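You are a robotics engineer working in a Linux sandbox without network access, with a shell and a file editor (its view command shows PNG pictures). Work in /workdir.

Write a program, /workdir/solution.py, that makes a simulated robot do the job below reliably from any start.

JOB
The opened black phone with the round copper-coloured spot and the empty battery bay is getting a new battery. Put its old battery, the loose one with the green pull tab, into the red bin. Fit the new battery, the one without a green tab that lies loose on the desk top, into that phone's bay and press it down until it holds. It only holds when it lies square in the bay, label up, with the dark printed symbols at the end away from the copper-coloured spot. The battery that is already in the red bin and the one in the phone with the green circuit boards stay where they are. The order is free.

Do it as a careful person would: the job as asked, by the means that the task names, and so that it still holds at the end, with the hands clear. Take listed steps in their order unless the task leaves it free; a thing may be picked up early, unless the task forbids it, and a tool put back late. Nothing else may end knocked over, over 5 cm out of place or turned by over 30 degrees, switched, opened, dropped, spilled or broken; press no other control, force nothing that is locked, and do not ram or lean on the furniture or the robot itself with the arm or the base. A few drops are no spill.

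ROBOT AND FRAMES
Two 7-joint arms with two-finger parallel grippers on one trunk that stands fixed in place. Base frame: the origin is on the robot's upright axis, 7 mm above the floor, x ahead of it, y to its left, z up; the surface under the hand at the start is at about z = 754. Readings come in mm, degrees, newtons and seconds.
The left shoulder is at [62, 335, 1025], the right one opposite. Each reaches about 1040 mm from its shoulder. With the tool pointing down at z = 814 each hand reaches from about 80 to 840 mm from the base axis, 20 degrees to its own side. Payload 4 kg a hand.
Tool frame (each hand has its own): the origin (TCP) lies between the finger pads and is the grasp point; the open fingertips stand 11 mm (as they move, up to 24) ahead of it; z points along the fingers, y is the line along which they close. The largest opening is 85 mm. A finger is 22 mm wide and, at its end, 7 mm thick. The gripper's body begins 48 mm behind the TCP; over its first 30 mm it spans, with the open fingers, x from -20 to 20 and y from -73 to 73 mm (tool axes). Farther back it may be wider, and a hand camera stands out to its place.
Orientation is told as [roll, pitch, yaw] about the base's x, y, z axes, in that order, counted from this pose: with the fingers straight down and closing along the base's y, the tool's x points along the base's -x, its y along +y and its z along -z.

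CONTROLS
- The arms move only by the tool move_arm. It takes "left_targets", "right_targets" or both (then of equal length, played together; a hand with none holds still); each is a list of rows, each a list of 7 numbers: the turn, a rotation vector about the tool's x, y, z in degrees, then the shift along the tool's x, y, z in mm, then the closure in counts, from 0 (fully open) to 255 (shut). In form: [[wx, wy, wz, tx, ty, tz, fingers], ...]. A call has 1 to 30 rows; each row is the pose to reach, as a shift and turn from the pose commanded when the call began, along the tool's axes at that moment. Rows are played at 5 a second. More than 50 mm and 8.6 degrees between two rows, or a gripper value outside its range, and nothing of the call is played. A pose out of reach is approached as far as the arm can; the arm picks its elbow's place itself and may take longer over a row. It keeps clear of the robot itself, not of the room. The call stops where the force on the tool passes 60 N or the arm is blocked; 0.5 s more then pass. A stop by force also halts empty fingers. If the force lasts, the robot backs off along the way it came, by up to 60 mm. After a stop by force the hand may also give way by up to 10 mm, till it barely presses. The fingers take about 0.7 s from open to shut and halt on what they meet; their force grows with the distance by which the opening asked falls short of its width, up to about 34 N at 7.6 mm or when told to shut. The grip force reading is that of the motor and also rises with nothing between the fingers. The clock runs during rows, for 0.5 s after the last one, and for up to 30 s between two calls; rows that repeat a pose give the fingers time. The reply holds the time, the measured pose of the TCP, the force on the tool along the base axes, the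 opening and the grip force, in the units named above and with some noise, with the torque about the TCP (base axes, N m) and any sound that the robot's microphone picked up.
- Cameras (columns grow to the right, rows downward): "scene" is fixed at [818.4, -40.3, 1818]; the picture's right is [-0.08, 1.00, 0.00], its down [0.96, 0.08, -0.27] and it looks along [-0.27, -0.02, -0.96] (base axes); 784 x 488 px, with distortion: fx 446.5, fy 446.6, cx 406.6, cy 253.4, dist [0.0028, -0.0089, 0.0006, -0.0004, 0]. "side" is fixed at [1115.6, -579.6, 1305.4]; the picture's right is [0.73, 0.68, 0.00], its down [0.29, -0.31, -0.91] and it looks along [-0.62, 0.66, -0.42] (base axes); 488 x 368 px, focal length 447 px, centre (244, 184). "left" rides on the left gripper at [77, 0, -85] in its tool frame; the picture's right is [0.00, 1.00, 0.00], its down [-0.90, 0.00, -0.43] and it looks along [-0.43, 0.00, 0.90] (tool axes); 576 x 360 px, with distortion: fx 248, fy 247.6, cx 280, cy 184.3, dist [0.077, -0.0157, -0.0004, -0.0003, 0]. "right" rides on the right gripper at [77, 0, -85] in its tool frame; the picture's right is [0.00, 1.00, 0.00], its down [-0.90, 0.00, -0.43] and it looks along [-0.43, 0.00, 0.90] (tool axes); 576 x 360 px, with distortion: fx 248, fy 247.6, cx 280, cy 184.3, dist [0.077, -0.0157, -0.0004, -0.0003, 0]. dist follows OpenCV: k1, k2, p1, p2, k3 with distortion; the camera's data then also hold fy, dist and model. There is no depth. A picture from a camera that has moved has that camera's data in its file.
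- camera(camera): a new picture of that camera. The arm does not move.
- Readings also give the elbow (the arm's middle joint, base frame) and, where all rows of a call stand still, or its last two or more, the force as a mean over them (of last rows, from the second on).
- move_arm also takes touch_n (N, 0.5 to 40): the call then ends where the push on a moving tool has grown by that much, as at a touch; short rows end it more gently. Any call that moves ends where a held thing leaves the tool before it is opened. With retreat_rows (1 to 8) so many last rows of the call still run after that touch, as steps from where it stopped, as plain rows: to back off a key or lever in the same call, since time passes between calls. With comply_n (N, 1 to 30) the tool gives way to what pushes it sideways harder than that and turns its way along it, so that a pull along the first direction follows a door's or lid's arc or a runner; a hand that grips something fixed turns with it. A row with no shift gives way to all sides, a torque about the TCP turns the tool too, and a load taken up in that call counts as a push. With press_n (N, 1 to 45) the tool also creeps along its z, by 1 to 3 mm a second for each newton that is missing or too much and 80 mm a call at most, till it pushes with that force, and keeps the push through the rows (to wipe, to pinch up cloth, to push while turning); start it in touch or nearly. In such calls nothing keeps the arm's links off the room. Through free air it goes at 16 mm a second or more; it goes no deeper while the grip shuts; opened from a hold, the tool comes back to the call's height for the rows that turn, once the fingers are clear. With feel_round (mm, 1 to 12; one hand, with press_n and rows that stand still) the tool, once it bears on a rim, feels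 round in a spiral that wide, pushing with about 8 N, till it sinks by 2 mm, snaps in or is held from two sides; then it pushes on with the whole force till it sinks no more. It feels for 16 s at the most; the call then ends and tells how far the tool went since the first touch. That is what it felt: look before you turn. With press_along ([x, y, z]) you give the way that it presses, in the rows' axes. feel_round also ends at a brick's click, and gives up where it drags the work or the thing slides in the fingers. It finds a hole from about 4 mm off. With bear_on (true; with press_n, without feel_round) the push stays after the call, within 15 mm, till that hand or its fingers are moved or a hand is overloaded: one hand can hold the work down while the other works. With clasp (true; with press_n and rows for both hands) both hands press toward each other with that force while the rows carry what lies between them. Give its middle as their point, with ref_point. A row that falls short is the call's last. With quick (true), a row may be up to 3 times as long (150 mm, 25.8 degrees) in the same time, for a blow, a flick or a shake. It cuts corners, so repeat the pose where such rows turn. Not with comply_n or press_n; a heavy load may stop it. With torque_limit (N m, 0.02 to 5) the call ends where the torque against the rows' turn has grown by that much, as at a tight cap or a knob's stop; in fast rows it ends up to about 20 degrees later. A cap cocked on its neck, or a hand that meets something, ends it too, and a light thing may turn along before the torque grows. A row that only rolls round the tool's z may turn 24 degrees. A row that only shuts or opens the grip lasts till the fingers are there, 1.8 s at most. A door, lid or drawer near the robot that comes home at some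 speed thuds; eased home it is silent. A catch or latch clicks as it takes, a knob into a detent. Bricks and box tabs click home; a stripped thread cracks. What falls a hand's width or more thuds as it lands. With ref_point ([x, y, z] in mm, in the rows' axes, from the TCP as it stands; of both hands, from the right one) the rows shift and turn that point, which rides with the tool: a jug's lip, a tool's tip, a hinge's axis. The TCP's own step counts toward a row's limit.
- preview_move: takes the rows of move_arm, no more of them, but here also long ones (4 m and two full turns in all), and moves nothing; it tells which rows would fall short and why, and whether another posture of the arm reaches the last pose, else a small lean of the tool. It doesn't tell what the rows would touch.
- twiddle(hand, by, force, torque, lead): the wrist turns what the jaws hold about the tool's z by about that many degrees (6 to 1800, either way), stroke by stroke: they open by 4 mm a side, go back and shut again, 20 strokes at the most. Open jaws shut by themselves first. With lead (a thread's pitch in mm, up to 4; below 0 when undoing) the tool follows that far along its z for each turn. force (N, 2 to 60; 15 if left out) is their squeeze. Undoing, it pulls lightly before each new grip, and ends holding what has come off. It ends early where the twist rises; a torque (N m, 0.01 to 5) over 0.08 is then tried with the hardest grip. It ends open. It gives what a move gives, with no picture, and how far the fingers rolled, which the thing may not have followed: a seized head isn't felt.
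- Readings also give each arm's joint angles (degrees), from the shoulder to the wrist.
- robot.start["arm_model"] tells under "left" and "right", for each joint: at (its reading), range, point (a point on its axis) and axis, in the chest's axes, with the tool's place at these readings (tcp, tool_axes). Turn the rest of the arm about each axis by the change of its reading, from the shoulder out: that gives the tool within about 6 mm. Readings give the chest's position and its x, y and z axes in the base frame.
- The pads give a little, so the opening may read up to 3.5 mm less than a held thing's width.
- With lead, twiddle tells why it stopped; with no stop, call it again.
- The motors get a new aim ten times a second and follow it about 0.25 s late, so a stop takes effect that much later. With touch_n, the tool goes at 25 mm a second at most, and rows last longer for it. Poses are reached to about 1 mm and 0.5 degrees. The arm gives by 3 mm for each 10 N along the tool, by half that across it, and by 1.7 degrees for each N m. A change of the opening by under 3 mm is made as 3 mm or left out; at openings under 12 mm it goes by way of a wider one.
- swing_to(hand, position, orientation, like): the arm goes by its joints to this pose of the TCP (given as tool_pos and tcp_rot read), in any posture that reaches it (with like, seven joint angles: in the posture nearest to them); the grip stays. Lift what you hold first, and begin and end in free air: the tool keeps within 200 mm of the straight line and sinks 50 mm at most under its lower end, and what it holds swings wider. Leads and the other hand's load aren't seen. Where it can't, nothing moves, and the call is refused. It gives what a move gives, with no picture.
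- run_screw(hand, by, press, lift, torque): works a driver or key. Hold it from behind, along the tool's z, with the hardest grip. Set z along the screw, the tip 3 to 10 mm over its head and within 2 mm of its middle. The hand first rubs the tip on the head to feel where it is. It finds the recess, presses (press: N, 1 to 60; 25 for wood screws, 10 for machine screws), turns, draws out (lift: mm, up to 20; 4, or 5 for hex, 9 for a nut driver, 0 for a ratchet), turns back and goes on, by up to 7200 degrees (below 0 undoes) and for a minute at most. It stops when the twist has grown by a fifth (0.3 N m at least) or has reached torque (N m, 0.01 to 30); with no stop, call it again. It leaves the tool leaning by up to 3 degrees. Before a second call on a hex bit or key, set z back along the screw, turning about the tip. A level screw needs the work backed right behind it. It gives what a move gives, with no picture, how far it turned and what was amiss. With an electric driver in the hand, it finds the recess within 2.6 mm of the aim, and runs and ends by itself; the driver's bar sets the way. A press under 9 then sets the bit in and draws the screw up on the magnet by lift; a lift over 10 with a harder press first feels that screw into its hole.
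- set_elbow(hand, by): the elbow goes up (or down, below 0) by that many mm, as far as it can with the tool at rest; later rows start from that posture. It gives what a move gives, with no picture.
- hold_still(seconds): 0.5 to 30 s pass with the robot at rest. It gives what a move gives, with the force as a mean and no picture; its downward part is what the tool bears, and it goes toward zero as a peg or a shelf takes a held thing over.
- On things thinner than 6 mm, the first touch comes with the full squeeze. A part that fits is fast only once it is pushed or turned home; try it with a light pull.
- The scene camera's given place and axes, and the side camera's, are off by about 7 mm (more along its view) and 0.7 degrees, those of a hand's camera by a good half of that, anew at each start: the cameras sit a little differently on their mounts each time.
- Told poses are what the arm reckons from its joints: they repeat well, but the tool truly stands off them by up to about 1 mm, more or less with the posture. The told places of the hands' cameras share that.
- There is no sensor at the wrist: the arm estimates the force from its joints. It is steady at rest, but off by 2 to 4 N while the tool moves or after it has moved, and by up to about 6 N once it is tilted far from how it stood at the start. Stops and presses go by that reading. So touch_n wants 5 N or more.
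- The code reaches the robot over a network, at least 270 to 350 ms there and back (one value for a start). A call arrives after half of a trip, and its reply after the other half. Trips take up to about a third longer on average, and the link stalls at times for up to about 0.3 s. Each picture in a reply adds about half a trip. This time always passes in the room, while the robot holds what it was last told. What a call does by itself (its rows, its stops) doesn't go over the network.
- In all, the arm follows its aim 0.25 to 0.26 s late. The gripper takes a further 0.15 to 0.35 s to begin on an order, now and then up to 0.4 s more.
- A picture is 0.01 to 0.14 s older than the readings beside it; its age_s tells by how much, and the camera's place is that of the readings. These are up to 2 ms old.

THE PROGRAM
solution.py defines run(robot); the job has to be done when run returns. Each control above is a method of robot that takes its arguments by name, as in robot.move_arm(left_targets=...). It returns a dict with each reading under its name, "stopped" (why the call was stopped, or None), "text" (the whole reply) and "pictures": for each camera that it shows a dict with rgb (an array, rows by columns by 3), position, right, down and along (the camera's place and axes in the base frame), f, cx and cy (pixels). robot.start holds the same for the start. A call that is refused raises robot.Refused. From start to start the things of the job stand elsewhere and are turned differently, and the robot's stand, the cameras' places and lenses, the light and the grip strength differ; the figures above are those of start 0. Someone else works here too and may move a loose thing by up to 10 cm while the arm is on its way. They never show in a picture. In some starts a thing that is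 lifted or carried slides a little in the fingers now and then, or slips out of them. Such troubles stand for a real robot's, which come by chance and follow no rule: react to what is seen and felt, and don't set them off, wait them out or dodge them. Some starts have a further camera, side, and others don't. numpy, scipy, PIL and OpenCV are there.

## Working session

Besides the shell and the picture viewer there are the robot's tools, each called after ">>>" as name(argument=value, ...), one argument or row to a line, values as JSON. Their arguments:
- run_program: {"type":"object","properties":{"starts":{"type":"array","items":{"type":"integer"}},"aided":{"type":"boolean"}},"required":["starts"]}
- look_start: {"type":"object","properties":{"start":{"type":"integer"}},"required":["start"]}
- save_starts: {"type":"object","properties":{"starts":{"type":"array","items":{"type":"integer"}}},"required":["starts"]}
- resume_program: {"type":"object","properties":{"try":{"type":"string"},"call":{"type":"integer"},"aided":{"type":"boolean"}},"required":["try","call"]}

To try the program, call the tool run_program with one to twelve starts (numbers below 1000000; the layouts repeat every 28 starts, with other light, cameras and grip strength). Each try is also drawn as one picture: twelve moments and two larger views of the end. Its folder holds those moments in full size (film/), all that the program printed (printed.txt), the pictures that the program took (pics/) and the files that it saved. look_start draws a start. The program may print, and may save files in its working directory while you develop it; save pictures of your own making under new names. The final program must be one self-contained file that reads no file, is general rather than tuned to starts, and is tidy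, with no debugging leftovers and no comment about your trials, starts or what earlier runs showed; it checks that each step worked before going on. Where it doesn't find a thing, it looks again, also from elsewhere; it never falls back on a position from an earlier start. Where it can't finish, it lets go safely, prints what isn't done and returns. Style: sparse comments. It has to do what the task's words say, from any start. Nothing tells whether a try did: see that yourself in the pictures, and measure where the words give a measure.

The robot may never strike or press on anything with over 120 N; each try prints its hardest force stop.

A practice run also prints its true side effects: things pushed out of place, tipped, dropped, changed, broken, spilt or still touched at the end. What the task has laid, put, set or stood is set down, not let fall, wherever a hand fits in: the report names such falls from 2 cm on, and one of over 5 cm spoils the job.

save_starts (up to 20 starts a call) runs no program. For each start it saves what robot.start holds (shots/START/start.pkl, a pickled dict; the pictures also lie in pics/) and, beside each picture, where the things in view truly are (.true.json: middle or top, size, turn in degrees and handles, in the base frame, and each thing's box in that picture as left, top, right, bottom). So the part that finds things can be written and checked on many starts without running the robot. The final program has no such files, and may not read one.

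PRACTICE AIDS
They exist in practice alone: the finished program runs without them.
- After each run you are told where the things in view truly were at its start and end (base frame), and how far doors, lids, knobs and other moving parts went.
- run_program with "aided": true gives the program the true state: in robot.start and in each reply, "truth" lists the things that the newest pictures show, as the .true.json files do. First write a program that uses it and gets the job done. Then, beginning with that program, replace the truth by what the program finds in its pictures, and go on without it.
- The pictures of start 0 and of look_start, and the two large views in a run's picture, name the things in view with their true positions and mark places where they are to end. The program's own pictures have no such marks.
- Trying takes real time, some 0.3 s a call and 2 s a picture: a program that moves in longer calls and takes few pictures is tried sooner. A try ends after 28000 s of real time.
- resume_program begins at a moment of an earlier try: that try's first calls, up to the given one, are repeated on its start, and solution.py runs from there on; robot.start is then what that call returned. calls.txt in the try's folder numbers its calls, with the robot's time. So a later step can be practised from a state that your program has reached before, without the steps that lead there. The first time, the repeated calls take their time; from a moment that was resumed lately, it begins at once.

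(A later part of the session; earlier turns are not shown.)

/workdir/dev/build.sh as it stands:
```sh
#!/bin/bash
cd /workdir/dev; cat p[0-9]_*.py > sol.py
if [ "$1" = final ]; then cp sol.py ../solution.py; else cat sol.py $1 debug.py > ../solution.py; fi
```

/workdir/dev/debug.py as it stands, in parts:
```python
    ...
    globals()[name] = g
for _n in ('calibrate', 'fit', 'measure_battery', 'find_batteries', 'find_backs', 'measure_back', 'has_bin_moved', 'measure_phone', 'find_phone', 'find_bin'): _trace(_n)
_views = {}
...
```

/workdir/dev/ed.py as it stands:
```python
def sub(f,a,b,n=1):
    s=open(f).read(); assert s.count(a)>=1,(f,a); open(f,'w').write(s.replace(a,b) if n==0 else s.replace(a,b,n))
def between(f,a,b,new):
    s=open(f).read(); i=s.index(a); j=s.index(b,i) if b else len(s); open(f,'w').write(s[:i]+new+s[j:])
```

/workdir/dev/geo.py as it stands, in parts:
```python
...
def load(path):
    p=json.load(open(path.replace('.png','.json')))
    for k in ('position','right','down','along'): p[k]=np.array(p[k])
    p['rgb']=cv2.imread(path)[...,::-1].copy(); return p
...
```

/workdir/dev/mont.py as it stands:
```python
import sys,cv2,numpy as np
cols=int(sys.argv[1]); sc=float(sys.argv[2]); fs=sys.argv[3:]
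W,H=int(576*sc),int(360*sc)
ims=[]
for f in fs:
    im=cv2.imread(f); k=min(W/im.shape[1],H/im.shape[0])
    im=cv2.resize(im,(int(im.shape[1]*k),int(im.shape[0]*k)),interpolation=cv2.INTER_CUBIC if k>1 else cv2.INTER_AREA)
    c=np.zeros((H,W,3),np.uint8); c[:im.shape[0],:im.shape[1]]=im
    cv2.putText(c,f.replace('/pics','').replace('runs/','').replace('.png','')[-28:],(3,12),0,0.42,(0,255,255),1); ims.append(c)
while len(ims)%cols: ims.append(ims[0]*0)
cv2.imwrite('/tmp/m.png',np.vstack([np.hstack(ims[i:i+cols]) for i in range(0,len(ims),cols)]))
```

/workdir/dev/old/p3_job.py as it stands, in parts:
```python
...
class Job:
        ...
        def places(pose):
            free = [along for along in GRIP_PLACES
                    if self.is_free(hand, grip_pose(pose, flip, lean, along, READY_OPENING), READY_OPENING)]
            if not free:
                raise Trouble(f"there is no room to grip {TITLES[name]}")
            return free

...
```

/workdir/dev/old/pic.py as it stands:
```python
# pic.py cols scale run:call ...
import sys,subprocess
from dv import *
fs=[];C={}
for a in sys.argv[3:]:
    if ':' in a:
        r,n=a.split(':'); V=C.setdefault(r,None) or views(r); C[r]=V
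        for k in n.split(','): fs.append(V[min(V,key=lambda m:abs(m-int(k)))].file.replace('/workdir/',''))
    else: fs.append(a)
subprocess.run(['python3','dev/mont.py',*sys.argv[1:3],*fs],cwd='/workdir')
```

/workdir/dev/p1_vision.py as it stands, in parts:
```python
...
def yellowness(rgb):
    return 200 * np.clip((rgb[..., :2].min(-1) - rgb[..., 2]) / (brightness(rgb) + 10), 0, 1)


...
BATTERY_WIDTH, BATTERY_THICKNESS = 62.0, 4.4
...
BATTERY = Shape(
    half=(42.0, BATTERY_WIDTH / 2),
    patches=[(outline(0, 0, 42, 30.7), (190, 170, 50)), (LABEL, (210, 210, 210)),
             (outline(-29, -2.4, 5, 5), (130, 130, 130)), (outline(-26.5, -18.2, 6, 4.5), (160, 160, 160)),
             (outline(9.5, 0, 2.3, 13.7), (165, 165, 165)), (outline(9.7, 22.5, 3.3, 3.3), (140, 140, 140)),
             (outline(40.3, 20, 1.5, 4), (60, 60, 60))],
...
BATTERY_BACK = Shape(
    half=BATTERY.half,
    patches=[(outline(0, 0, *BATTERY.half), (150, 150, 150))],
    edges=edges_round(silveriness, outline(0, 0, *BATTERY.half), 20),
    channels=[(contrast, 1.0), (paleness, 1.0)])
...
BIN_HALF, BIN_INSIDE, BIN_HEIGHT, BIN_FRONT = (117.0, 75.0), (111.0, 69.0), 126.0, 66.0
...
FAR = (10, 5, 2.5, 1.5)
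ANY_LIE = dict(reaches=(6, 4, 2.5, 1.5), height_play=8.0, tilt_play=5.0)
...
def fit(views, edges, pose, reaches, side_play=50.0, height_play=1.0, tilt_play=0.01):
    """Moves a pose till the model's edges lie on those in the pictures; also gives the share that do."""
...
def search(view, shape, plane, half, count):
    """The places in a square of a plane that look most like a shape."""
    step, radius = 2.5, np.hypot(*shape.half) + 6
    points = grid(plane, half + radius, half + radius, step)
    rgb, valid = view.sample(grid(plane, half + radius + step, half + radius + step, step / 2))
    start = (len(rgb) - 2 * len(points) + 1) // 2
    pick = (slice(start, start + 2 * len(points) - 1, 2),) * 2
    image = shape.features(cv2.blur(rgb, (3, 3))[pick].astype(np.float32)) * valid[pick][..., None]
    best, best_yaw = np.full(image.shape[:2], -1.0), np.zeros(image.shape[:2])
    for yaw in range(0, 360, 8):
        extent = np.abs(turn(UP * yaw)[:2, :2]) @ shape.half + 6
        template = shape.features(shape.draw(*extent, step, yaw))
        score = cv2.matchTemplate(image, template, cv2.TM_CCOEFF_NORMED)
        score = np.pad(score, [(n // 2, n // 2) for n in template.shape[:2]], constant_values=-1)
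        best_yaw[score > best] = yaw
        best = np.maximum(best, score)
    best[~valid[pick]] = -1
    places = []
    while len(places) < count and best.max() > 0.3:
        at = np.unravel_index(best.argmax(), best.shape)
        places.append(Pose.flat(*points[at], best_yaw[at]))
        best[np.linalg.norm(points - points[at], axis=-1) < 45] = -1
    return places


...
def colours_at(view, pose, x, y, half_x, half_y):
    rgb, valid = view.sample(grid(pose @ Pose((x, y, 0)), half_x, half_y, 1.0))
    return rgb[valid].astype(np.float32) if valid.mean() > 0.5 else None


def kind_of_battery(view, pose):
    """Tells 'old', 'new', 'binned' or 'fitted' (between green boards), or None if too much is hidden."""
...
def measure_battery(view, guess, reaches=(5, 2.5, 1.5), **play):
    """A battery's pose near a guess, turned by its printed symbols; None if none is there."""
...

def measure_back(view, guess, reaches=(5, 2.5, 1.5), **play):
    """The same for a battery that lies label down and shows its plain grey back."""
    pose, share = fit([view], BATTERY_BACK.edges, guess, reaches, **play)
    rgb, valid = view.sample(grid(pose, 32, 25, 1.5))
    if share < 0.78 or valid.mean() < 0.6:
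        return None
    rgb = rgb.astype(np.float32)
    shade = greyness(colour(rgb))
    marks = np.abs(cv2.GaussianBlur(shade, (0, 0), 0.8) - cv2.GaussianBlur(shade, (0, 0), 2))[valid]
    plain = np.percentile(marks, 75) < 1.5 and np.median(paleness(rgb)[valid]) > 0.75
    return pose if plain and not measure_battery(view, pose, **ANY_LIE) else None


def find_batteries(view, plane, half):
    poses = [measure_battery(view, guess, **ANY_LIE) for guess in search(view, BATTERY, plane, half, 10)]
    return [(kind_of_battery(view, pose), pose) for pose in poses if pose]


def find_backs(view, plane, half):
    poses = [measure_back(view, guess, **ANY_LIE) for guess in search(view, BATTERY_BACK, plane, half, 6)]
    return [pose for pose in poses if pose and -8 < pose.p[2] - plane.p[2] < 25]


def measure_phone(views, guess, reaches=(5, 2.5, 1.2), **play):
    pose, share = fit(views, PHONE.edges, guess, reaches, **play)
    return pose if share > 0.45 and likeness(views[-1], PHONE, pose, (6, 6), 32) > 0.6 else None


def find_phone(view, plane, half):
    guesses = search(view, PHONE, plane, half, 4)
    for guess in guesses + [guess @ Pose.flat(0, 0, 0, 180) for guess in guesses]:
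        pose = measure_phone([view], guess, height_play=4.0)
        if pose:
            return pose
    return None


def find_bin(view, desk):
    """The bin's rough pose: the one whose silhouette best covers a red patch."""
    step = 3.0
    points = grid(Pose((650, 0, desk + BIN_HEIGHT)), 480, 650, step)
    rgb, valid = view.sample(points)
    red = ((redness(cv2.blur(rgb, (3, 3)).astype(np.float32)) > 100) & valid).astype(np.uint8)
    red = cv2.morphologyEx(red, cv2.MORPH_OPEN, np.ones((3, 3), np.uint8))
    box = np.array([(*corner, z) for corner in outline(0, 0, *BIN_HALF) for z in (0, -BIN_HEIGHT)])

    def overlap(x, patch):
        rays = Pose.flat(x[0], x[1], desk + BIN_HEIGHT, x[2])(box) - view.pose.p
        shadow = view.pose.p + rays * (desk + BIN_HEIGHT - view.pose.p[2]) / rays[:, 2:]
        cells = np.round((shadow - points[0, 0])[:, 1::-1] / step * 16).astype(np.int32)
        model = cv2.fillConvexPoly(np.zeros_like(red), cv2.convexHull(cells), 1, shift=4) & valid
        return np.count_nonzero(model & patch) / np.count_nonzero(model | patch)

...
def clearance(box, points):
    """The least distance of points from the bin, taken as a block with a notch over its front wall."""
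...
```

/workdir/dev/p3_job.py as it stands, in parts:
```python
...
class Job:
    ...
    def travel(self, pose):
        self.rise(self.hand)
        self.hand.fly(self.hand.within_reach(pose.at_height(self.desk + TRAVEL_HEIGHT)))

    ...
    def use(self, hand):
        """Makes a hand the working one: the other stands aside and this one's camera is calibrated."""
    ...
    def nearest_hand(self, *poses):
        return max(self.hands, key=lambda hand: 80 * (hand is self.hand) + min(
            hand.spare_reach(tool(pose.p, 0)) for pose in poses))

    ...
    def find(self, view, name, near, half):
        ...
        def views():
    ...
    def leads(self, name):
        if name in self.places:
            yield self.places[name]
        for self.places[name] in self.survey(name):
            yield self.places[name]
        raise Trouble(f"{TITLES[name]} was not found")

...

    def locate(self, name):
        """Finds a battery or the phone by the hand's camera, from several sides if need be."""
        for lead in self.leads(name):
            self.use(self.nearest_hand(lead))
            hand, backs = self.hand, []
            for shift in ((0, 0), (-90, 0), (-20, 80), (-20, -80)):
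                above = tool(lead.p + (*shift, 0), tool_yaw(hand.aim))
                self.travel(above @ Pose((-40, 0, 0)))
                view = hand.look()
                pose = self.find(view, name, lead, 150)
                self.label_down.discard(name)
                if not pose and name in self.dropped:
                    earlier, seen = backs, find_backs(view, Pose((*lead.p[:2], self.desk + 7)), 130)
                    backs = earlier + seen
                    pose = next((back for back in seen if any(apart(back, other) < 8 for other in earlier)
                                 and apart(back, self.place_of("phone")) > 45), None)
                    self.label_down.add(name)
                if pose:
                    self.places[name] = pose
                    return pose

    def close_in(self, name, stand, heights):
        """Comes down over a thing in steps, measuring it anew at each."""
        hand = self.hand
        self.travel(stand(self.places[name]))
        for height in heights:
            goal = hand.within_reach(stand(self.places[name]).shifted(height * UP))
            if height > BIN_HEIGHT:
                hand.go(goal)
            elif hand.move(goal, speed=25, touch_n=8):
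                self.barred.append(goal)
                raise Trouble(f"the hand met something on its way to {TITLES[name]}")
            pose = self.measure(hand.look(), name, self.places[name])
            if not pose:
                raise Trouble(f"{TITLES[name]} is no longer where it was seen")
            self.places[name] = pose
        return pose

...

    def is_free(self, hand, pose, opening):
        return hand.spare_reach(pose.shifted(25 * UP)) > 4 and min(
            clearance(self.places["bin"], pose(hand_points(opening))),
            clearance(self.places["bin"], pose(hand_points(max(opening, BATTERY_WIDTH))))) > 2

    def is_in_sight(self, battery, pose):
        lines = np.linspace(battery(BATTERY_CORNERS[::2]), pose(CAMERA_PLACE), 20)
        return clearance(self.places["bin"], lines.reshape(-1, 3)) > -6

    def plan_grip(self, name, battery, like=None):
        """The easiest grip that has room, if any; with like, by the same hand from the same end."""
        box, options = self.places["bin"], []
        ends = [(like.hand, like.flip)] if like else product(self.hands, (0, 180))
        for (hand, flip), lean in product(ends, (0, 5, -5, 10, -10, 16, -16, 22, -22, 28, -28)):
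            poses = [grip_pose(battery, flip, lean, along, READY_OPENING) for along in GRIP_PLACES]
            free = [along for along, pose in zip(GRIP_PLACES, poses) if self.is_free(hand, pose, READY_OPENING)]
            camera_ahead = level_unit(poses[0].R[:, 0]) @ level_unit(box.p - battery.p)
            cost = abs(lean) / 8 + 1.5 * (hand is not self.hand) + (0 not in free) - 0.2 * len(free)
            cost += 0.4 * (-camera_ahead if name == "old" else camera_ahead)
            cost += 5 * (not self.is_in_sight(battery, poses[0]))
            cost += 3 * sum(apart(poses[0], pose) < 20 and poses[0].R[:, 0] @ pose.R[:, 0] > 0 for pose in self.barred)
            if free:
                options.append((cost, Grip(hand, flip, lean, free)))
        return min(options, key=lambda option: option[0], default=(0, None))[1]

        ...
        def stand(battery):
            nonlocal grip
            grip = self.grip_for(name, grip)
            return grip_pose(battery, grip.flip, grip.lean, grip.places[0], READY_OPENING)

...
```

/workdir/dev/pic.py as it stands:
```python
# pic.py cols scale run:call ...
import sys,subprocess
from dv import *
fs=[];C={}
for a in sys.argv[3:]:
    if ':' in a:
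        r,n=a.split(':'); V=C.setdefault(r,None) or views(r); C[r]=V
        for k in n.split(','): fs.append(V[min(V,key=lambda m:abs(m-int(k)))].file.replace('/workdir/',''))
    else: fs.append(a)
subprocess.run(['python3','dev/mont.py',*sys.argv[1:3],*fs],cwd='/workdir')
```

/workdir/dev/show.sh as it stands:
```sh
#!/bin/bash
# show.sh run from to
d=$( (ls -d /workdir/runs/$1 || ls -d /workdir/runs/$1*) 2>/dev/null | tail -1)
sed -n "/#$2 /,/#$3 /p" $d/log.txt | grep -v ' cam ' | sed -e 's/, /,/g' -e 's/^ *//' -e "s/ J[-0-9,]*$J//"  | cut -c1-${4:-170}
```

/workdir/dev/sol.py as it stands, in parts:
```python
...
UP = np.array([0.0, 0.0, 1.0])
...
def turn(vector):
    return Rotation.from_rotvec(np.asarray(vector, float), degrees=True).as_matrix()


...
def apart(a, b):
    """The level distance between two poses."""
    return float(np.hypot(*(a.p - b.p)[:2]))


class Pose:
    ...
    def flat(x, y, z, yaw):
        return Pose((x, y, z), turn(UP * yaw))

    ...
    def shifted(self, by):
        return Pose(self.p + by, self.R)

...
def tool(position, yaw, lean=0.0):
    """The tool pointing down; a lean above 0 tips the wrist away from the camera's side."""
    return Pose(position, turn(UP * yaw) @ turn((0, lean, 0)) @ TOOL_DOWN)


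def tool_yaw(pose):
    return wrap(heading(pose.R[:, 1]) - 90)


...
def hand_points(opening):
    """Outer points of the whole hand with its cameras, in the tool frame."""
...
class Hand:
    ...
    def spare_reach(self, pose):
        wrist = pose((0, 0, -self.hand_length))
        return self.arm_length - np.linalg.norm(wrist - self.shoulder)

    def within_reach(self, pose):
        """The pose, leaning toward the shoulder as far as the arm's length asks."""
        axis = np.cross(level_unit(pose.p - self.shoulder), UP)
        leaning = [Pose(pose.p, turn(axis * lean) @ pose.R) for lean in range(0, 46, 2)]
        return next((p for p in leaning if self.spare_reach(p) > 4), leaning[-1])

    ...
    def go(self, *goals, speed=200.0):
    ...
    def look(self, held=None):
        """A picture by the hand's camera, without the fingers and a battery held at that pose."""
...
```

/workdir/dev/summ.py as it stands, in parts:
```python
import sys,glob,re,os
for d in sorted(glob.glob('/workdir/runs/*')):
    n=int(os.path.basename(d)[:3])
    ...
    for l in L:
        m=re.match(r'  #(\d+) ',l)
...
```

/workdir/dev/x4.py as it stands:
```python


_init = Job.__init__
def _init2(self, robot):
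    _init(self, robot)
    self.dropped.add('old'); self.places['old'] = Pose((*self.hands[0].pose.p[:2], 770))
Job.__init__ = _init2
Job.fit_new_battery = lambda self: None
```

View /tmp/m.png

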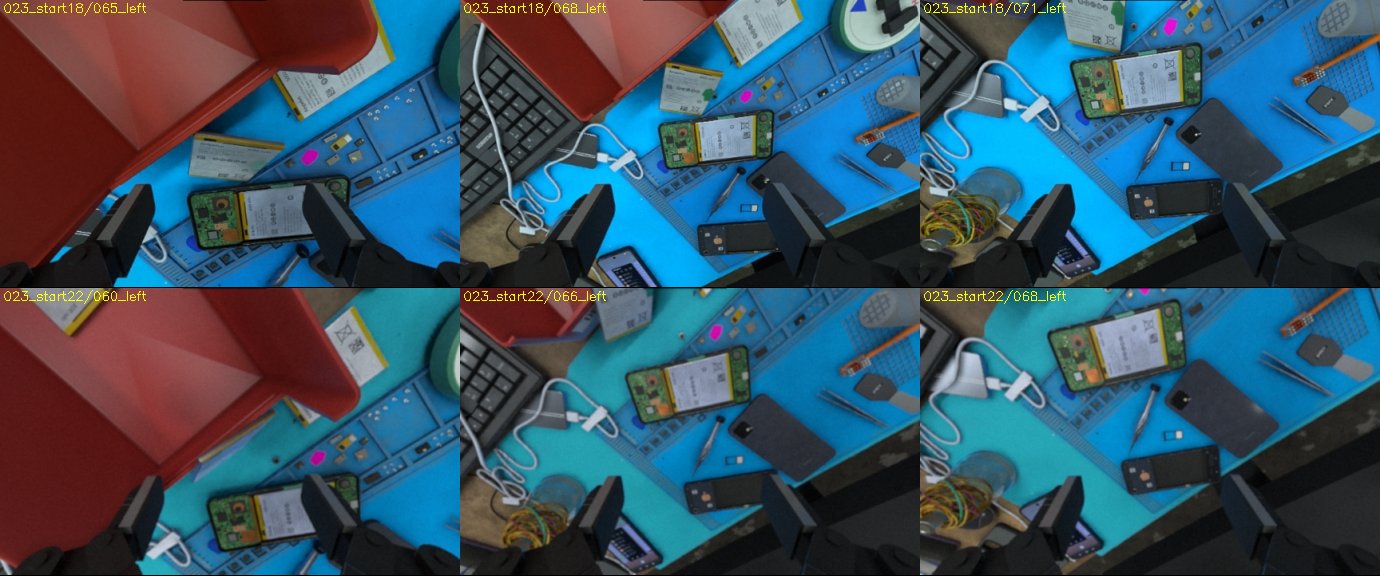

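```bash
cd /workdir/dev && python3 - <<'E'
from ed import *
sub('p1_vision.py','places.append(Pose.flat(*points[at], best_yaw[at]))','places.append(Pose(points[at], plane.R @ turn(UP * best_yaw[at])))')
sub('p1_vision.py','''def find_backs(''','''def find_leaning(view, wall):
    """Batteries that stand against a wall; its frame lies at its foot, with x pointing into it."""
    for spin, slope, gap in ((0, 65, 17), (0, 45, 33), (-35, 45, 43), (35, 45, 43)):
        plane = wall @ Pose((-gap, 0, 0.7 * slope), turn(UP * spin) @ turn((0, -slope, 0)))
        for guess in search(view, BATTERY, plane, 60, 4):
            pose = measure_battery(view, guess, FAR, height_play=20.0, tilt_play=15.0)
            if pose and pose.tilt > 15:
                yield kind_of_battery(view, pose), pose


def find_backs(''')
sub('p3_job.py','''                if pose:
                    self.places[name] = pose
                    return pose

''','''                if pose:
                    break
            if not pose and name in self.dropped and apart(lead, self.places["bin"]) < BIN_HALF[0] + 100:
                self.label_down.discard(name)
                pose = self.look_at_front_wall(name)
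            if pose:
                self.places[name] = pose
                return pose

    def look_at_front_wall(self, name):
        """A battery that stands against the bin's front wall, outside or inside, hardly shows from above."""
        for side, back, lean in ((0, 110, -20), (180, 50, 0), (0, 70, -15)):
            wall = self.places["bin"] @ Pose.flat(3 - BIN_HALF[0], 0, -BIN_HEIGHT, side)
            self.travel(tool(wall((-back, 0, 0)), wall.yaw, lean))
            for kind, pose in find_leaning(self.hand.look(), wall):
                if kind == name:
                    return pose
        return None

''')
sub('p3_job.py','''        self.travel(stand(self.places[name]))
        for height in heights:
            goal = hand.within_reach(stand(self.places[name]).shifted(height * UP))
            if height > BIN_HEIGHT:
                hand.go(goal)
''','''        for height in heights:
            pose = self.places[name]
            goal = hand.within_reach(stand(pose).shifted(height * (pose.R[:, 2] if pose.tilt > 25 else UP)))
            if height > BIN_HEIGHT:
                self.travel(goal)
                hand.go(goal)
''')
between('p3_job.py','    def is_free(','    def is_in_sight','''    def is_free(self, hand, pose, opening):
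        points = pose(np.vstack([hand_points(opening), hand_points(max(opening, BATTERY_WIDTH))]))
        return (hand.spare_reach(pose.shifted(25 * UP)) > 4 and clearance(self.places["bin"], points) > 2
                and pose.tilt < 60 and points[:, 2].min() > self.desk - 8 + pose.tilt / 5)

''')
sub('p3_job.py','''            cost += 0.4 * (-camera''','''            cost += max(poses[0].tilt - 30, 0) / 6
            cost += 0.4 * (-camera''')
E
./build.sh x4.py; cat > t_b4.py <<'E'
from dv import *
from multiprocessing import Pool
def gold(v,p):
    out=[]
    for end in (-38,38):
        c=[colours_at(v,p,end,y,2,2) for y in (-8,8,-20,20)]
        if any(x is None for x in c): out.append(-99); continue
        y=[yellowness(x).mean() for x in c]; out.append(min(y[:2])-max(y[2:]))
    return round(max(out))
def one(a):
    n,v,P=a
    return ' '.join(f"{n}:{np.linalg.norm(p.p-P.p):.0f}mm/g{gold(v,p)}" for p in find_backs(v,Pose((*P.p[:2],765)),130))
if __name__=='__main__':
    print(*Pool(4).map(one,pickle.load(open('/tmp/backs.pkl','rb'))))
    L=[(n,v,Pose((*v.tool.p[:2],765))) for r in ('023_start18','023_start22','023_start25','020_start24') for n,v in views(r).items() if v.tool.p[2]>930 and n>14]
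    print(len(L),*filter(None,Pool(4).map(one,L)))
E
python3 t_b4.py; grep -n "w 8[45]" ../runs/023_start{18,22}/log.txt | awk '{print $1,$2}' | sed 's/.*start//' | tr '\n' ' ' | sed 's/log.txt:[0-9]*: //g' | cut -c1-700
```

```text
17:9mm/g34  23:7mm/g2 25:1mm/g54 27:2mm/g59 29:2mm/g61     43:4mm/g30 47:1mm/g33 49:3mm/g33 54:3mm/g50 56:1mm/g39 58:8mm/g3 60:2mm/g57  64:1mm/g62 70:1mm/g32 72:3mm/g37 77:2mm/g52 79:1mm/g35 81:9mm/g2 83:1mm/g60 88:1mm/g64   109:1mm/g76 113:0mm/g75 115:2mm/g77 118:1mm/g73 121:2mm/g76 126:1mm/g72 128:3mm/g76 131:1mm/g72
45 15:148mm/g0 60:158mm/g0 17:143mm/g0 45:149mm/g0 91:135mm/g0 133:139mm/g0
18/#1 18/#2 18/#6 18/#8 18/#10 18/#12 18/#14 18/#16 18/#18 18/#20 18/#22 18/#24 18/#25 18/#27 18/#29 18/#31 18/#50 18/#52 18/#53 18/#55 18/#57 18/#59 22/#1 22/#2 22/#6 22/#8 22/#10 22/#12 22/#14 22/#16 22/#18 22/#20 22/#22 22/#24 22/#25 22/#27 22/#29 22/#31 22/#46 22/#48 22/#49 22/#51 22/#53 22/#55 
```

>>> resume_program(
  try="023_start22",
  call=48,
  aided=true,
)

```text
start 22: the program ran to its end; ended at 219 s after 63 calls; force stops 0; side effects: none; picture: runs/024_start22/film.png
truly, at the start (base frame, mm): green-tab battery middle [501.0, 203.0, 767.0], turned -87.0 degrees; red battery bin middle [826.0, 6.0, 830.0], turned -88.0 degrees; opened black phone middle [389.0, 65.0, 771.0], turned -28.0 degrees; needle cap middle [516.0, -215.0, 882.0], turned -87.0 degrees; steel tweezers middle [411.0, -151.0, 772.0], turned -65.0 degrees; tweezer leg middle [406.0, -158.0, 772.0], turned to -0.0 degrees (shut 0.0, open 4.0); needle bottle middle [516.0, -215.0, 819.0], turned -87.0 degrees; grey back shell middle [426.0, -53.0, 771.0], turned -75.0 degrees; flat pry tool middle [398.0, -199.0, 769.0], turned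 -61.0 degrees; speaker cover middle [358.0, 5.0, 774.0], turned -28.0 degrees; board cover middle [415.0, 113.0, 774.0], turned -28.0 degrees; spirit bottle cap middle [577.0, 293.0, 870.0], turned -87.0 degrees; silicone repair mat middle [482.0, -66.0, 768.0], turned -87.0 degrees; SIM card middle [436.0, 15.0, 768.0], turned -32.0 degrees; orange toothbrush middle [472.0, -246.0, 777.0], turned 91.0 degrees; wipe sachet middle [402.0, -271.0, 768.0], turned -86.0 degrees
truly, at the end (base frame, mm): green-tab battery middle [789.0, 23.0, 773.0], turned -49.0 degrees; red battery bin middle [826.0, 6.0, 830.0], turned -88.0 degrees; opened black phone middle [389.0, 65.0, 771.0], turned -28.0 degrees; spirit bottle cap middle [577.0, 293.0, 870.0], turned -87.0 degrees; needle cap middle [516.0, -215.0, 882.0], turned -87.0 degrees; heat plate middle [501.0, -472.0, 806.0], turned -87.0 degrees; glass spirit bottle middle [577.0, 293.0, 819.0], turned -87.0 degrees; needle bottle middle [516.0, -215.0, 819.0], turned -87.0 degrees; heat plate dial middle [386.0, -489.0, 802.0], turned to 0.0 degrees (shut 0.0, open 240.0); grey phone case middle [416.0, 411.0, 770.0], turned -83.0 degrees; glue tube middle [401.0, -322.0, 772.0], turned -90.0 degrees; cased phone middle [412.0, 302.0, 769.0], turned -100.0 degrees; computer mouse middle [556.0, 393.0, 780.0], turned -60.0 degrees; left mouse button middle [575.0, 418.0, 784.0], slid to -0.0 (shut 0.0, open 1.0); blue opening pick middle [477.0, -269.0, 768.0], turned 113.0 degrees; mouse wheel middle [582.0, 408.0, 784.0], turned to -0.0 degrees (shut 0.0, open 360.0)
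truly, parts that move: tweezer leg turns from 0 (shut) to 4 (open) degrees: -0 at the start, -0 to -0 on the way, -0 at the end; left mouse button slides from 0 (shut) to 1 (open) mm: -0 at the start, -0 to -0 on the way, -0 at the end; mouse wheel turns from 0 (shut) to 360 (open) degrees: -0 at the start, -0 to -0 on the way, -0 at the end; right mouse button slides from 0 (shut) to 1 (open) mm: -0 at the start, -0 to -0 on the way, -0 at the end; heat plate dial turns from 0 (shut) to 240 (open) degrees: 0 at the start, 0 to 0 on the way, 0 at the end; precision screwdriver swivel cap turns from 0 (shut) to 360 (open) degrees: -0 at the start, -0 to -0 on the way, -0 at the end; pad plus key slides from 0 (shut) to 2 (open) mm: -0 at the start, -0 to -0 on the way, -0 at the end; pad Enter key slides from 0 (shut) to 2 (open) mm: -0 at the start, -0 to -0 on the way, -0 at the end
```

```bash
cd /workdir/dev && python3 - <<'E'
from ed import *
between('p1_vision.py','def measure_back(','def find_batteries','''def measure_back(view, guess, reaches=(5, 2.5, 1.5), **play):
    """The same for a battery that lies label down: its back is silver, with two gold contacts at one end."""
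    pose, share = fit([view], BATTERY_BACK.edges, guess, reaches, **play)
    for end in (-38, 38):
        spots = [colours_at(view, pose, end, y, 2, 2) for y in (-8, 8, -20, 20)]
        if share > 0.75 and all(spot is not None for spot in spots):
            gold = [yellowness(spot).mean() for spot in spots]
            if min(gold[:2]) - max(gold[2:]) > 15:
                return pose
    return None


''')
between('p1_vision.py','def find_backs(','def measure_phone','''def find_back(view, plane, half):
    poses = (measure_back(view, guess, **ANY_LIE) for guess in search(view, BATTERY_BACK, plane, half, 6))
    return next(filter(None, poses), None)


''')
between('p3_job.py','    def locate(','    def look_at_front_wall','''    def locate(self, name):
        """Finds a battery or the phone by the hand's camera."""
        self.label_down.discard(name)
        for lead in self.leads(name):
            self.use(self.nearest_hand(lead))
            pose = self.look_from_above(name, lead)
            if not pose and name in self.dropped and apart(lead, self.places["bin"]) < BIN_HALF[0] + 100:
                pose = self.look_at_front_wall(name)
            if pose:
                self.places[name] = pose
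                return pose

    def look_from_above(self, name, lead):
        for shift in ((0, 0), (-90, 0), (-20, 80), (-20, -80)):
            self.travel(tool(lead.p + (*shift, 0), tool_yaw(self.hand.aim)) @ Pose((-40, 0, 0)))
            view = self.hand.look()
            if pose := self.find(view, name, lead, 150):
                return pose
            if name in self.dropped and (pose := find_back(view, Pose((*lead.p[:2], self.desk + 9)), 130)):
                self.label_down.add(name)
                return pose
        return None

''')
sub('debug.py',"'find_backs'","'find_back'")
E
./build.sh x4.py
```

```text
(no output)
```

>>> resume_program(
  try="023_start18",
  call=52,
  aided=true,
)

```text
start 18: the program ran to its end; ended at 230 s after 64 calls; force stops 0; side effects: none; picture: runs/025_start18/film.png
truly, at the start (base frame, mm): green-tab battery middle [491.0, 108.0, 754.0], turned -90.0 degrees; red battery bin middle [806.0, -104.0, 817.0], turned -91.0 degrees; opened black phone middle [372.0, -25.0, 758.0], turned -30.0 degrees; needle cap middle [485.0, -310.0, 869.0], turned -90.0 degrees; spirit bottle cap middle [571.0, 194.0, 857.0], turned -90.0 degrees; needle bottle middle [485.0, -310.0, 806.0], turned -90.0 degrees; grey back shell middle [403.0, -144.0, 758.0], turned -78.0 degrees; silicone repair mat middle [459.0, -160.0, 755.0], turned -90.0 degrees; steel tweezers middle [383.0, -241.0, 759.0], turned -68.0 degrees; tweezer leg middle [378.0, -249.0, 759.0], turned to -0.0 degrees (shut 0.0, open 4.0); precision screwdriver swivel cap middle [499.0, -97.0, 762.0], turned to -0.0 degrees (shut 0.0, open 360.0); SIM card middle [417.0, -77.0, 755.0], turned -35.0 degrees; flat pry tool middle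 [368.0, -289.0, 756.0], turned -64.0 degrees; earpiece speaker middle [535.0, -190.0, 755.0], turned -97.0 degrees; speaker cover middle [338.0, -84.0, 761.0], turned -30.0 degrees; SIM tray middle [422.0, -69.0, 756.0], turned -35.0 degrees
truly, at the end (base frame, mm): green-tab battery middle [767.0, -100.0, 760.0], turned -55.0 degrees; red battery bin middle [805.0, -104.0, 817.0], turned -91.0 degrees; opened black phone middle [372.0, -25.0, 758.0], turned -30.0 degrees; needle cap middle [485.0, -310.0, 869.0], turned -90.0 degrees; needle bottle middle [485.0, -310.0, 806.0], turned -90.0 degrees; spirit bottle cap middle [571.0, 194.0, 857.0], turned -90.0 degrees; orange toothbrush middle [440.0, -339.0, 765.0], turned 88.0 degrees; blue opening pick middle [444.0, -363.0, 755.0], turned 110.0 degrees; grey phone case middle [416.0, 320.0, 757.0], turned -85.0 degrees; board holder jaw middle [598.0, -319.0, 781.0], slid to -0.0 (shut 0.0, open 26.0); wipe sachet middle [369.0, -361.0, 755.0], turned -89.0 degrees; left mouse button middle [575.0, 319.0, 771.0], slid to -0.0 (shut 0.0, open 1.0); glue tube middle [365.0, -412.0, 759.0], turned -93.0 degrees; blue opening pick middle [506.0, -414.0, 752.0], turned -50.0 degrees; computer mouse middle [554.0, 295.0, 767.0], turned -62.0 degrees; mouse wheel middle [581.0, 309.0, 771.0], turned to -0.0 degrees (shut 0.0, open 360.0)
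truly, parts that move: tweezer leg turns from 0 (shut) to 4 (open) degrees: -0 at the start, -0 to -0 on the way, -0 at the end; precision screwdriver swivel cap turns from 0 (shut) to 360 (open) degrees: -0 at the start, -0 to -0 on the way, -0 at the end; left mouse button slides from 0 (shut) to 1 (open) mm: -0 at the start, -0 to -0 on the way, -0 at the end; mouse wheel turns from 0 (shut) to 360 (open) degrees: -0 at the start, -0 to -0 on the way, -0 at the end; right mouse button slides from 0 (shut) to 1 (open) mm: -0 at the start, -0 to -0 on the way, -0 at the end; board holder jaw slides from 0 (shut) to 26 (open) mm: -0 at the start, -0 to -0 on the way, -0 at the end; green battery pull tab turns from 0 (shut) to 150 (open) degrees: 7.9 at the start, 4.5 to 7.9 on the way, 4.5 at the end; pad Enter key slides from 0 (shut) to 2 (open) mm: -0 at the start, -0 to -0 on the way, -0 at the end
Retry: the old battery slipped out of the fingers
```

>>> resume_program(
  try="023_start23",
  call=48,
  aided=true,
)

```text
start 23: the program ran to its end; ended at 216 s after 62 calls; force stops 0; side effects: none; picture: runs/026_start23/film.png
truly, at the start (base frame, mm): green-tab battery middle [478.0, 167.0, 769.0], turned -91.0 degrees; red battery bin middle [792.0, -47.0, 832.0], turned -92.0 degrees; opened black phone middle [359.0, 36.0, 773.0], turned -31.0 degrees; needle cap middle [469.0, -251.0, 884.0], turned -91.0 degrees; spirit bottle cap middle [559.0, 253.0, 872.0], turned -91.0 degrees; needle bottle middle [469.0, -251.0, 821.0], turned -91.0 degrees; glass spirit bottle middle [559.0, 253.0, 821.0], turned -91.0 degrees; phone side key middle [392.0, 231.0, 772.0], slid to -0.0 (shut 0.0, open 1.0); cased phone middle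 [395.0, 271.0, 771.0], turned -103.0 degrees; green battery pull tab middle [485.0, 143.0, 772.0], turned to 7.9 degrees (shut 0.0, open 150.0); grey back shell middle [389.0, -84.0, 773.0], turned -79.0 degrees; silicone repair mat middle [444.0, -100.0, 770.0], turned -91.0 degrees; steel tweezers middle [368.0, -181.0, 774.0], turned -69.0 degrees; tweezer leg middle [363.0, -188.0, 774.0], turned to -0.0 degrees (shut 0.0, open 4.0); board cover middle [387.0, 82.0, 776.0], turned -31.0 degrees; earpiece speaker middle [520.0, -131.0, 770.0], turned -97.0 degrees
truly, at the end (base frame, mm): green-tab battery middle [749.0, -39.0, 775.0], turned -51.0 degrees; red battery bin middle [791.0, -48.0, 832.0], turned -92.0 degrees; opened black phone middle [359.0, 36.0, 773.0], turned -31.0 degrees; needle cap middle [469.0, -251.0, 884.0], turned -91.0 degrees; spirit bottle cap middle [559.0, 253.0, 872.0], turned -91.0 degrees; needle bottle middle [469.0, -251.0, 821.0], turned -91.0 degrees; heat plate middle [440.0, -507.0, 808.0], turned -91.0 degrees; glass spirit bottle middle [559.0, 253.0, 821.0], turned -91.0 degrees; grey phone case middle [405.0, 380.0, 772.0], turned -86.0 degrees; boom lamp switch middle [652.0, -420.0, 841.0], turned to -12.0 degrees (shut -12.0, open 12.0); orange toothbrush middle [424.0, -279.0, 779.0], turned 87.0 degrees; computer mouse middle [543.0, 354.0, 782.0], turned -63.0 degrees; blue opening pick middle [490.0, -355.0, 767.0], turned -51.0 degrees; left mouse button middle [564.0, 378.0, 786.0], slid to -0.0 (shut 0.0, open 1.0); blue opening pick middle [427.0, -303.0, 770.0], turned 109.0 degrees; mouse wheel middle [570.0, 367.0, 786.0], turned to -0.0 degrees (shut 0.0, open 360.0)
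truly, parts that move: phone side key slides from 0 (shut) to 1 (open) mm: -0 at the start, -0 to -0 on the way, -0 at the end; green battery pull tab turns from 0 (shut) to 150 (open) degrees: 7.9 at the start, 6.4 to 7.9 on the way, 6.4 at the end; tweezer leg turns from 0 (shut) to 4 (open) degrees: -0 at the start, -0 to -0 on the way, -0 at the end; left mouse button slides from 0 (shut) to 1 (open) mm: -0 at the start, -0 to -0 on the way, -0 at the end; mouse wheel turns from 0 (shut) to 360 (open) degrees: -0 at the start, -0 to -0 on the way, -0 at the end; right mouse button slides from 0 (shut) to 1 (open) mm: -0 at the start, -0 to -0 on the way, -0 at the end; boom lamp switch turns from -12 (shut) to 12 (open) degrees: -12 at the start, -12 to -12 on the way, -12 at the end; precision screwdriver swivel cap turns from 0 (shut) to 360 (open) degrees: -0 at the start, -0 to -0 on the way, -0 at the end
```

>>> resume_program(
  try="023_start25",
  call=48,
  aided=true,
)

```text
start 25: the program ran to its end; ended at 224 s after 62 calls; force stops 0; side effects: none; picture: runs/027_start25/film.png
truly, at the start (base frame, mm): green-tab battery middle [482.0, 123.0, 765.0], turned -93.0 degrees; red battery bin middle [785.0, -106.0, 828.0], turned -94.0 degrees; opened black phone middle [356.0, -3.0, 769.0], turned -33.0 degrees; spirit bottle cap middle [566.0, 204.0, 868.0], turned -93.0 degrees; glass spirit bottle middle [566.0, 204.0, 817.0], turned -93.0 degrees; green battery pull tab middle [488.0, 98.0, 768.0], turned to 7.9 degrees (shut 0.0, open 150.0); board cover middle [386.0, 42.0, 772.0], turned -33.0 degrees; charging port middle [522.0, 36.0, 767.0], turned -76.0 degrees; cased phone middle [404.0, 230.0, 768.0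], turned -106.0 degrees; needle cap middle [454.0, -294.0, 880.0], turned -93.0 degrees; charging port middle [521.0, 15.0, 767.0], turned -93.0 degrees; precision screwdriver middle [454.0, -28.0, 772.0], turned -65.0 degrees; charging port middle [520.0, -5.0, 767.0], turned -74.0 degrees; charging port middle [519.0, -24.0, 767.0], turned -110.0 degrees; blue opening pick middle [560.0, 4.0, 766.0], turned 7.0 degrees; SIM tray middle [404.0, -50.0, 767.0], turned -38.0 degrees
truly, at the end (base frame, mm): green-tab battery middle [745.0, -96.0, 771.0], turned -54.0 degrees; red battery bin middle [785.0, -107.0, 828.0], turned -94.0 degrees; opened black phone middle [356.0, -3.0, 769.0], turned -33.0 degrees; needle cap middle [454.0, -294.0, 880.0], turned -93.0 degrees; needle bottle middle [454.0, -294.0, 817.0], turned -93.0 degrees; spirit bottle cap middle [566.0, 204.0, 868.0], turned -93.0 degrees; grey phone case middle [418.0, 338.0, 768.0], turned -88.0 degrees; orange toothbrush middle [407.0, -321.0, 776.0], turned 85.0 degrees; board holder jaw middle [566.0, -309.0, 792.0], slid to -0.0 (shut 0.0, open 26.0); boom lamp switch middle [629.0, -472.0, 837.0], turned to -12.0 degrees (shut -12.0, open 12.0); blue opening pick middle [410.0, -345.0, 766.0], turned 107.0 degrees; blue opening pick middle [470.0, -399.0, 763.0], turned -53.0 degrees; left mouse button middle [577.0, 329.0, 782.0], slid to -0.0 (shut 0.0, open 1.0); round board holder middle [560.0, -309.0, 782.0], turned -93.0 degrees; computer mouse middle [555.0, 306.0, 778.0], turned -65.0 degrees; mouse wheel middle [582.0, 318.0, 782.0], turned to -0.0 degrees (shut 0.0, open 360.0)
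truly, parts that move: green battery pull tab turns from 0 (shut) to 150 (open) degrees: 7.9 at the start, 6.6 to 7.9 on the way, 6.6 at the end; left mouse button slides from 0 (shut) to 1 (open) mm: -0 at the start, -0 to -0 on the way, -0 at the end; mouse wheel turns from 0 (shut) to 360 (open) degrees: -0 at the start, -0 to -0 on the way, -0 at the end; right mouse button slides from 0 (shut) to 1 (open) mm: -0 at the start, -0 to -0 on the way, -0 at the end; record book cover turns from 0 (shut) to 185 (open) degrees: -0 at the start, -0 to -0 on the way, -0 at the end; board holder jaw slides from 0 (shut) to 26 (open) mm: -0 at the start, -0 to -0 on the way, -0 at the end; boom lamp switch turns from -12 (shut) to 12 (open) degrees: -12 at the start, -12 to -12 on the way, -12 at the end; precision screwdriver swivel cap turns from 0 (shut) to 360 (open) degrees: -0 at the start, -0 to -0 on the way, -0 at the end
```

>>> resume_program(
  try="023_start20",
  call=48,
  aided=true,
)

```text
start 20: the program ran to its end; ended at 272 s after 75 calls; force stops 0; side effects: none; picture: runs/028_start20/film.png
truly, at the start (base frame, mm): green-tab battery middle [491.0, 158.0, 765.0], turned -90.0 degrees; red battery bin middle [806.0, -54.0, 828.0], turned -91.0 degrees; opened black phone middle [373.0, 26.0, 769.0], turned -30.0 degrees; needle cap middle [486.0, -260.0, 881.0], turned -90.0 degrees; needle bottle middle [486.0, -260.0, 817.0], turned -90.0 degrees; tweezer leg middle [379.0, -198.0, 770.0], turned to -0.0 degrees (shut 0.0, open 4.0); steel tweezers middle [384.0, -191.0, 770.0], turned -68.0 degrees; flat pry tool middle [369.0, -239.0, 767.0], turned -64.0 degrees; grey back shell middle [404.0, -94.0, 770.0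], turned -78.0 degrees; orange toothbrush middle [441.0, -289.0, 776.0], turned 88.0 degrees; silicone repair mat middle [459.0, -110.0, 766.0], turned -90.0 degrees; earpiece speaker middle [536.0, -192.0, 767.0], turned -91.0 degrees; earpiece speaker middle [536.0, -140.0, 767.0], turned -96.0 degrees; blue opening pick middle [445.0, -312.0, 766.0], turned 110.0 degrees; precision screwdriver swivel cap middle [499.0, -47.0, 773.0], turned to -0.0 degrees (shut 0.0, open 360.0); wipe sachet middle [370.0, -311.0, 767.0], turned -89.0 degrees
truly, at the end (base frame, mm): green-tab battery middle [638.0, -81.0, 768.0], turned 180.0 degrees; red battery bin middle [806.0, -54.0, 828.0], turned -91.0 degrees; opened black phone middle [373.0, 26.0, 769.0], turned -30.0 degrees; needle cap middle [486.0, -260.0, 881.0], turned -90.0 degrees; spirit bottle cap middle [571.0, 245.0, 868.0], turned -90.0 degrees; needle bottle middle [486.0, -260.0, 817.0], turned -90.0 degrees; grey phone case middle [416.0, 370.0, 768.0], turned -85.0 degrees; heat plate middle [459.0, -517.0, 805.0], turned -90.0 degrees; orange toothbrush middle [441.0, -289.0, 776.0], turned 88.0 degrees; glass spirit bottle middle [571.0, 245.0, 817.0], turned -90.0 degrees; blue opening pick middle [444.0, -312.0, 766.0], turned 110.0 degrees; glue tube middle [366.0, -362.0, 770.0], turned -93.0 degrees; blue opening pick middle [508.0, -364.0, 764.0], turned -50.0 degrees; computer mouse middle [554.0, 345.0, 778.0], turned -62.0 degrees; left mouse button middle [575.0, 370.0, 783.0], slid to -0.0 (shut 0.0, open 1.0); mouse wheel middle [581.0, 359.0, 782.0], turned to -0.0 degrees (shut 0.0, open 360.0)
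truly, parts that move: tweezer leg turns from 0 (shut) to 4 (open) degrees: -0 at the start, -0 to -0 on the way, -0 at the end; precision screwdriver swivel cap turns from 0 (shut) to 360 (open) degrees: -0 at the start, -0.6 to -0 on the way, -0.6 at the end; left mouse button slides from 0 (shut) to 1 (open) mm: -0 at the start, -0 to -0 on the way, -0 at the end; mouse wheel turns from 0 (shut) to 360 (open) degrees: -0 at the start, -0 to -0 on the way, -0 at the end; green battery pull tab turns from 0 (shut) to 150 (open) degrees: 7.9 at the start, -0 to 7.9 on the way, 1 at the end; pad Enter key slides from 0 (shut) to 2 (open) mm: -0 at the start, -0 to -0 on the way, -0 at the end; pad plus key slides from 0 (shut) to 2 (open) mm: -0 at the start, -0 to -0 on the way, -0 at the end; pad minus key slides from 0 (shut) to 2 (open) mm: -0 at the start, -0 to -0 on the way, -0 at the end
Retry: the old battery lay where no hand could grip it
Retry: the old battery lay where no hand could grip it
Retry: the old battery lay where no hand could grip it
Retry: the old battery lay where no hand could grip it
Retry: the old battery lay where no hand could grip it
Not done: the old battery is not in the bin: the old battery lay where no hand could grip it
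```

>>> resume_program(
  try="011_start9",
  call=39,
  aided=true,
)

```text
start 9: the program ran to its end; ended at 246 s after 88 calls; force stops 0; side effects: none; picture: runs/029_start9/film.png
truly, at the start (base frame, mm): green-tab battery middle [486.0, 171.0, 760.0], turned -85.0 degrees; red battery bin middle [819.0, -13.0, 822.0], turned -86.0 degrees; opened black phone middle [380.0, 29.0, 763.0], turned -25.0 degrees; spirit bottle cap middle [558.0, 264.0, 863.0], turned -85.0 degrees; glass spirit bottle middle [558.0, 264.0, 811.0], turned -85.0 degrees; needle cap middle [517.0, -246.0, 875.0], turned -85.0 degrees; cased phone middle [394.0, 267.0, 762.0], turned -97.0 degrees; green battery pull tab middle [496.0, 148.0, 763.0], turned to 7.9 degrees (shut 0.0, open 150.0); board cover middle [403.0, 78.0, 766.0], turned -25.0 degrees; white phone plug middle [315.0, 319.0, 760.0], turned 98.0 degrees; grey phone case middle [393.0, 375.0, 762.0], turned -80.0 degrees; precision screwdriver middle [480.0, 18.0, 766.0], turned -57.0 degrees; computer mouse middle [533.0, 363.0, 773.0], turned -57.0 degrees; grey back shell middle [421.0, -88.0, 764.0], turned -73.0 degrees; right mouse button middle [565.0, 369.0, 777.0], slid to -0.0 (shut 0.0, open 1.0); SIM tray middle [433.0, -11.0, 761.0], turned -30.0 degrees
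truly, at the end (base frame, mm): green-tab battery middle [652.0, 10.0, 769.0], turned 81.0 degrees; red battery bin middle [819.0, -13.0, 822.0], turned -86.0 degrees; opened black phone middle [380.0, 29.0, 763.0], turned -25.0 degrees; needle cap middle [517.0, -246.0, 875.0], turned -85.0 degrees; spirit bottle cap middle [558.0, 264.0, 863.0], turned -85.0 degrees; needle bottle middle [517.0, -246.0, 812.0], turned -85.0 degrees; glass spirit bottle middle [558.0, 264.0, 811.0], turned -85.0 degrees; heat plate middle [513.0, -504.0, 799.0], turned -85.0 degrees; glue tube middle [407.0, -358.0, 765.0], turned -88.0 degrees; left mouse button middle [552.0, 389.0, 777.0], slid to -0.0 (shut 0.0, open 1.0); grey phone case middle [393.0, 375.0, 762.0], turned -80.0 degrees; computer mouse middle [533.0, 363.0, 773.0], turned -57.0 degrees; mouse wheel middle [558.0, 379.0, 776.0], turned to -0.0 degrees (shut 0.0, open 360.0); right mouse button middle [565.0, 369.0, 777.0], slid to -0.0 (shut 0.0, open 1.0); orange toothbrush middle [475.0, -279.0, 770.0], turned 93.0 degrees; blue opening pick middle [481.0, -302.0, 761.0], turned 115.0 degrees
truly, parts that move: green battery pull tab turns from 0 (shut) to 150 (open) degrees: 7.9 at the start, 7.5 to 9.7 on the way, 9.7 at the end; right mouse button slides from 0 (shut) to 1 (open) mm: -0 at the start, -0 to -0 on the way, -0 at the end; tweezer leg turns from 0 (shut) to 4 (open) degrees: -0 at the start, -0 to -0 on the way, -0 at the end; left mouse button slides from 0 (shut) to 1 (open) mm: -0 at the start, -0 to -0 on the way, -0 at the end; precision screwdriver swivel cap turns from 0 (shut) to 360 (open) degrees: -0 at the start, -0 to -0 on the way, -0 at the end; pad Enter key slides from 0 (shut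) to 2 (open) mm: -0 at the start, -0 to -0 on the way, -0 at the end; pad dot key slides from 0 (shut) to 2 (open) mm: -0 at the start, -0 to -0 on the way, -0 at the end; pad plus key slides from 0 (shut) to 2 (open) mm: -0 at the start, -0 to -0 on the way, -0 at the end
Retry: the old battery slipped out of the fingers
Retry: the old battery is no longer where it was seen
Retry: the old battery is no longer where it was seen
Retry: the old battery is no longer where it was seen
Retry: the old battery is no longer where it was seen
Retry: the old battery is no longer where it was seen
Not done: the old battery is not in the bin: the old battery is no longer where it was seen
```

```bash
cd /workdir/dev && python3 summ.py 24 29
```

```text
024_start22 d7.0/0.5/0.03(180,-22,0)
025_start18 d8.2/0.11/0.01(180,-10,0) #57 old slipped;
026_start23 d7.6/0.53/0.14(180,-22,0)
027_start25 d8.1/0.58/0.03(180,-16,0)
028_start20 #26: thud  #27 old lay where no hand could grip it; #38 old lay where no hand could grip it; #49 old lay where no hand could grip it; #59: thud  #60 old lay where no hand could grip it; #70: thud  #71 old lay where no hand could grip it; #74 Not done: old is not in bin: old lay where no hand could grip it;
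029_start9 d7.8/0.07/-0.2(0,-5,0) #42 old slipped; #52 old lost; #60 old lost; #68 old lost; #78 old lost; #86 old lost; #87 Not done: old is not in bin: old lost;
```

```bash
cd /workdir/dev && ./show.sh 029_start9 22 53 125 | grep -v "find_batt\|w 6[5-9]\|^depth" | cut -c1-100; python3 pic.py 4 0.65 029_start9:28,41,52 028_start20:64
```

```text
#22 t111.7 l [672.3,46.6,957.0] [0.2,-0.2,138.7] F [-0.3,-0.8,-2.6] w 85.1 0.0
find_back None
#24 t117.1 l [581.6,45.6,957.5] [0.2,-0.2,138.7] F [0.2,-1.1,-2.4] w 85.1 0.1
find_back <[646.67   9.94 769.47] yaw -8.48 tilt 10.4>
#26 t125.1 l [648.1,8.2,957.0] [2.8,0.9,-8.6] F [-0.1,-2.2,-1.3] w 85.1 0.0
#27 t126.8 l [647.6,8.5,922.1] [3.6,2.6,-8.7] F [0.0,-1.8,-2.9] w 85.1 0.0
measure_back <[647.55   9.63 769.16] yaw -8.23 tilt 11.5>
#29 t131.9 l [648.1,8.0,841.1] [5.4,5.3,-8.6] F [-2.0,-2.0,-2.3] w 85.1 0.0 touch_n=8
measure_back <[648.55  10.08 768.67] yaw -8.11 tilt 10.7>
#31 t135.2 l [648.9,8.7,804.4] [4.4,4.9,-8.6] F [-2.4,0.3,-2.5] w 85.1 0.0 touch_n=8
measure_back <[648.29  10.14 769.14] yaw -8.11 tilt 9.7>
#33 t137.5 l [650.2,7.5,798.4] [4.2,4.2,-8.1] F [-1.2,0.1,-3.4] w 85.1 0.0
#38 t146.6 l [648.2,9.1,784.0] [3.7,4.0,-8.2] F [-1.9,-1.9,-1.4] w 62.3 0.1
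#39 t148.2 l [648.2,9.1,784.2] [3.7,4.0,-8.2] F [-1.8,-1.8,-1.0] w 61.9 17.8
#40 t149.4 l [648.2,9.1,784.2] [3.7,4.0,-8.2] F [-1.7,-2.0,-1.2] w 61.9 31.8
measure_back None
#42 t152.0 l [647.9,8.6,810.8] [3.7,4.0,-8.2] F [0.5,-1.0,-2.8] w 54.7 1.3
TRUE green-tab battery [652.0,10.0,769.0] 81.0 169
Retry: the old battery slipped out of the fingers
#45 t157.9 l [649.0,8.8,942.6] [3.4,2.3,-8.2] F [1.0,-2.5,-3.4] w 85.1 0.1
#46 t159.7 l [687.6,3.8,957.0] [-1.3,-3.4,-8.3] F [-0.7,-0.7,-3.1] w 85.1 0.3
find_back <[652.54  10.39 768.23] yaw -8.45 tilt 9.3>
#48 t164.0 l [653.5,9.2,958.1] [1.9,-0.1,-8.5] F [0.1,-1.5,-2.2] w 85.1 0.2
#49 t165.6 l [653.5,9.0,921.0] [2.6,1.9,-8.5] F [-0.7,-0.7,-3.7] w 85.1 0.2
measure_back <[652.74  10.14 768.89] yaw -8.30 tilt 10.2>
#51 t170.5 l [653.2,8.6,841.3] [4.8,3.6,-8.4] F [-1.3,-1.5,-1.3] w 85.1 0.1 touch_n=8
measure_back None
Retry: the old battery is no longer where it was seen
#53 t173.8 l [653.6,8.0,942.6] [3.6,0.3,-8.6] F [0.5,-0.2,-1.7] w 85.1 0.0
```

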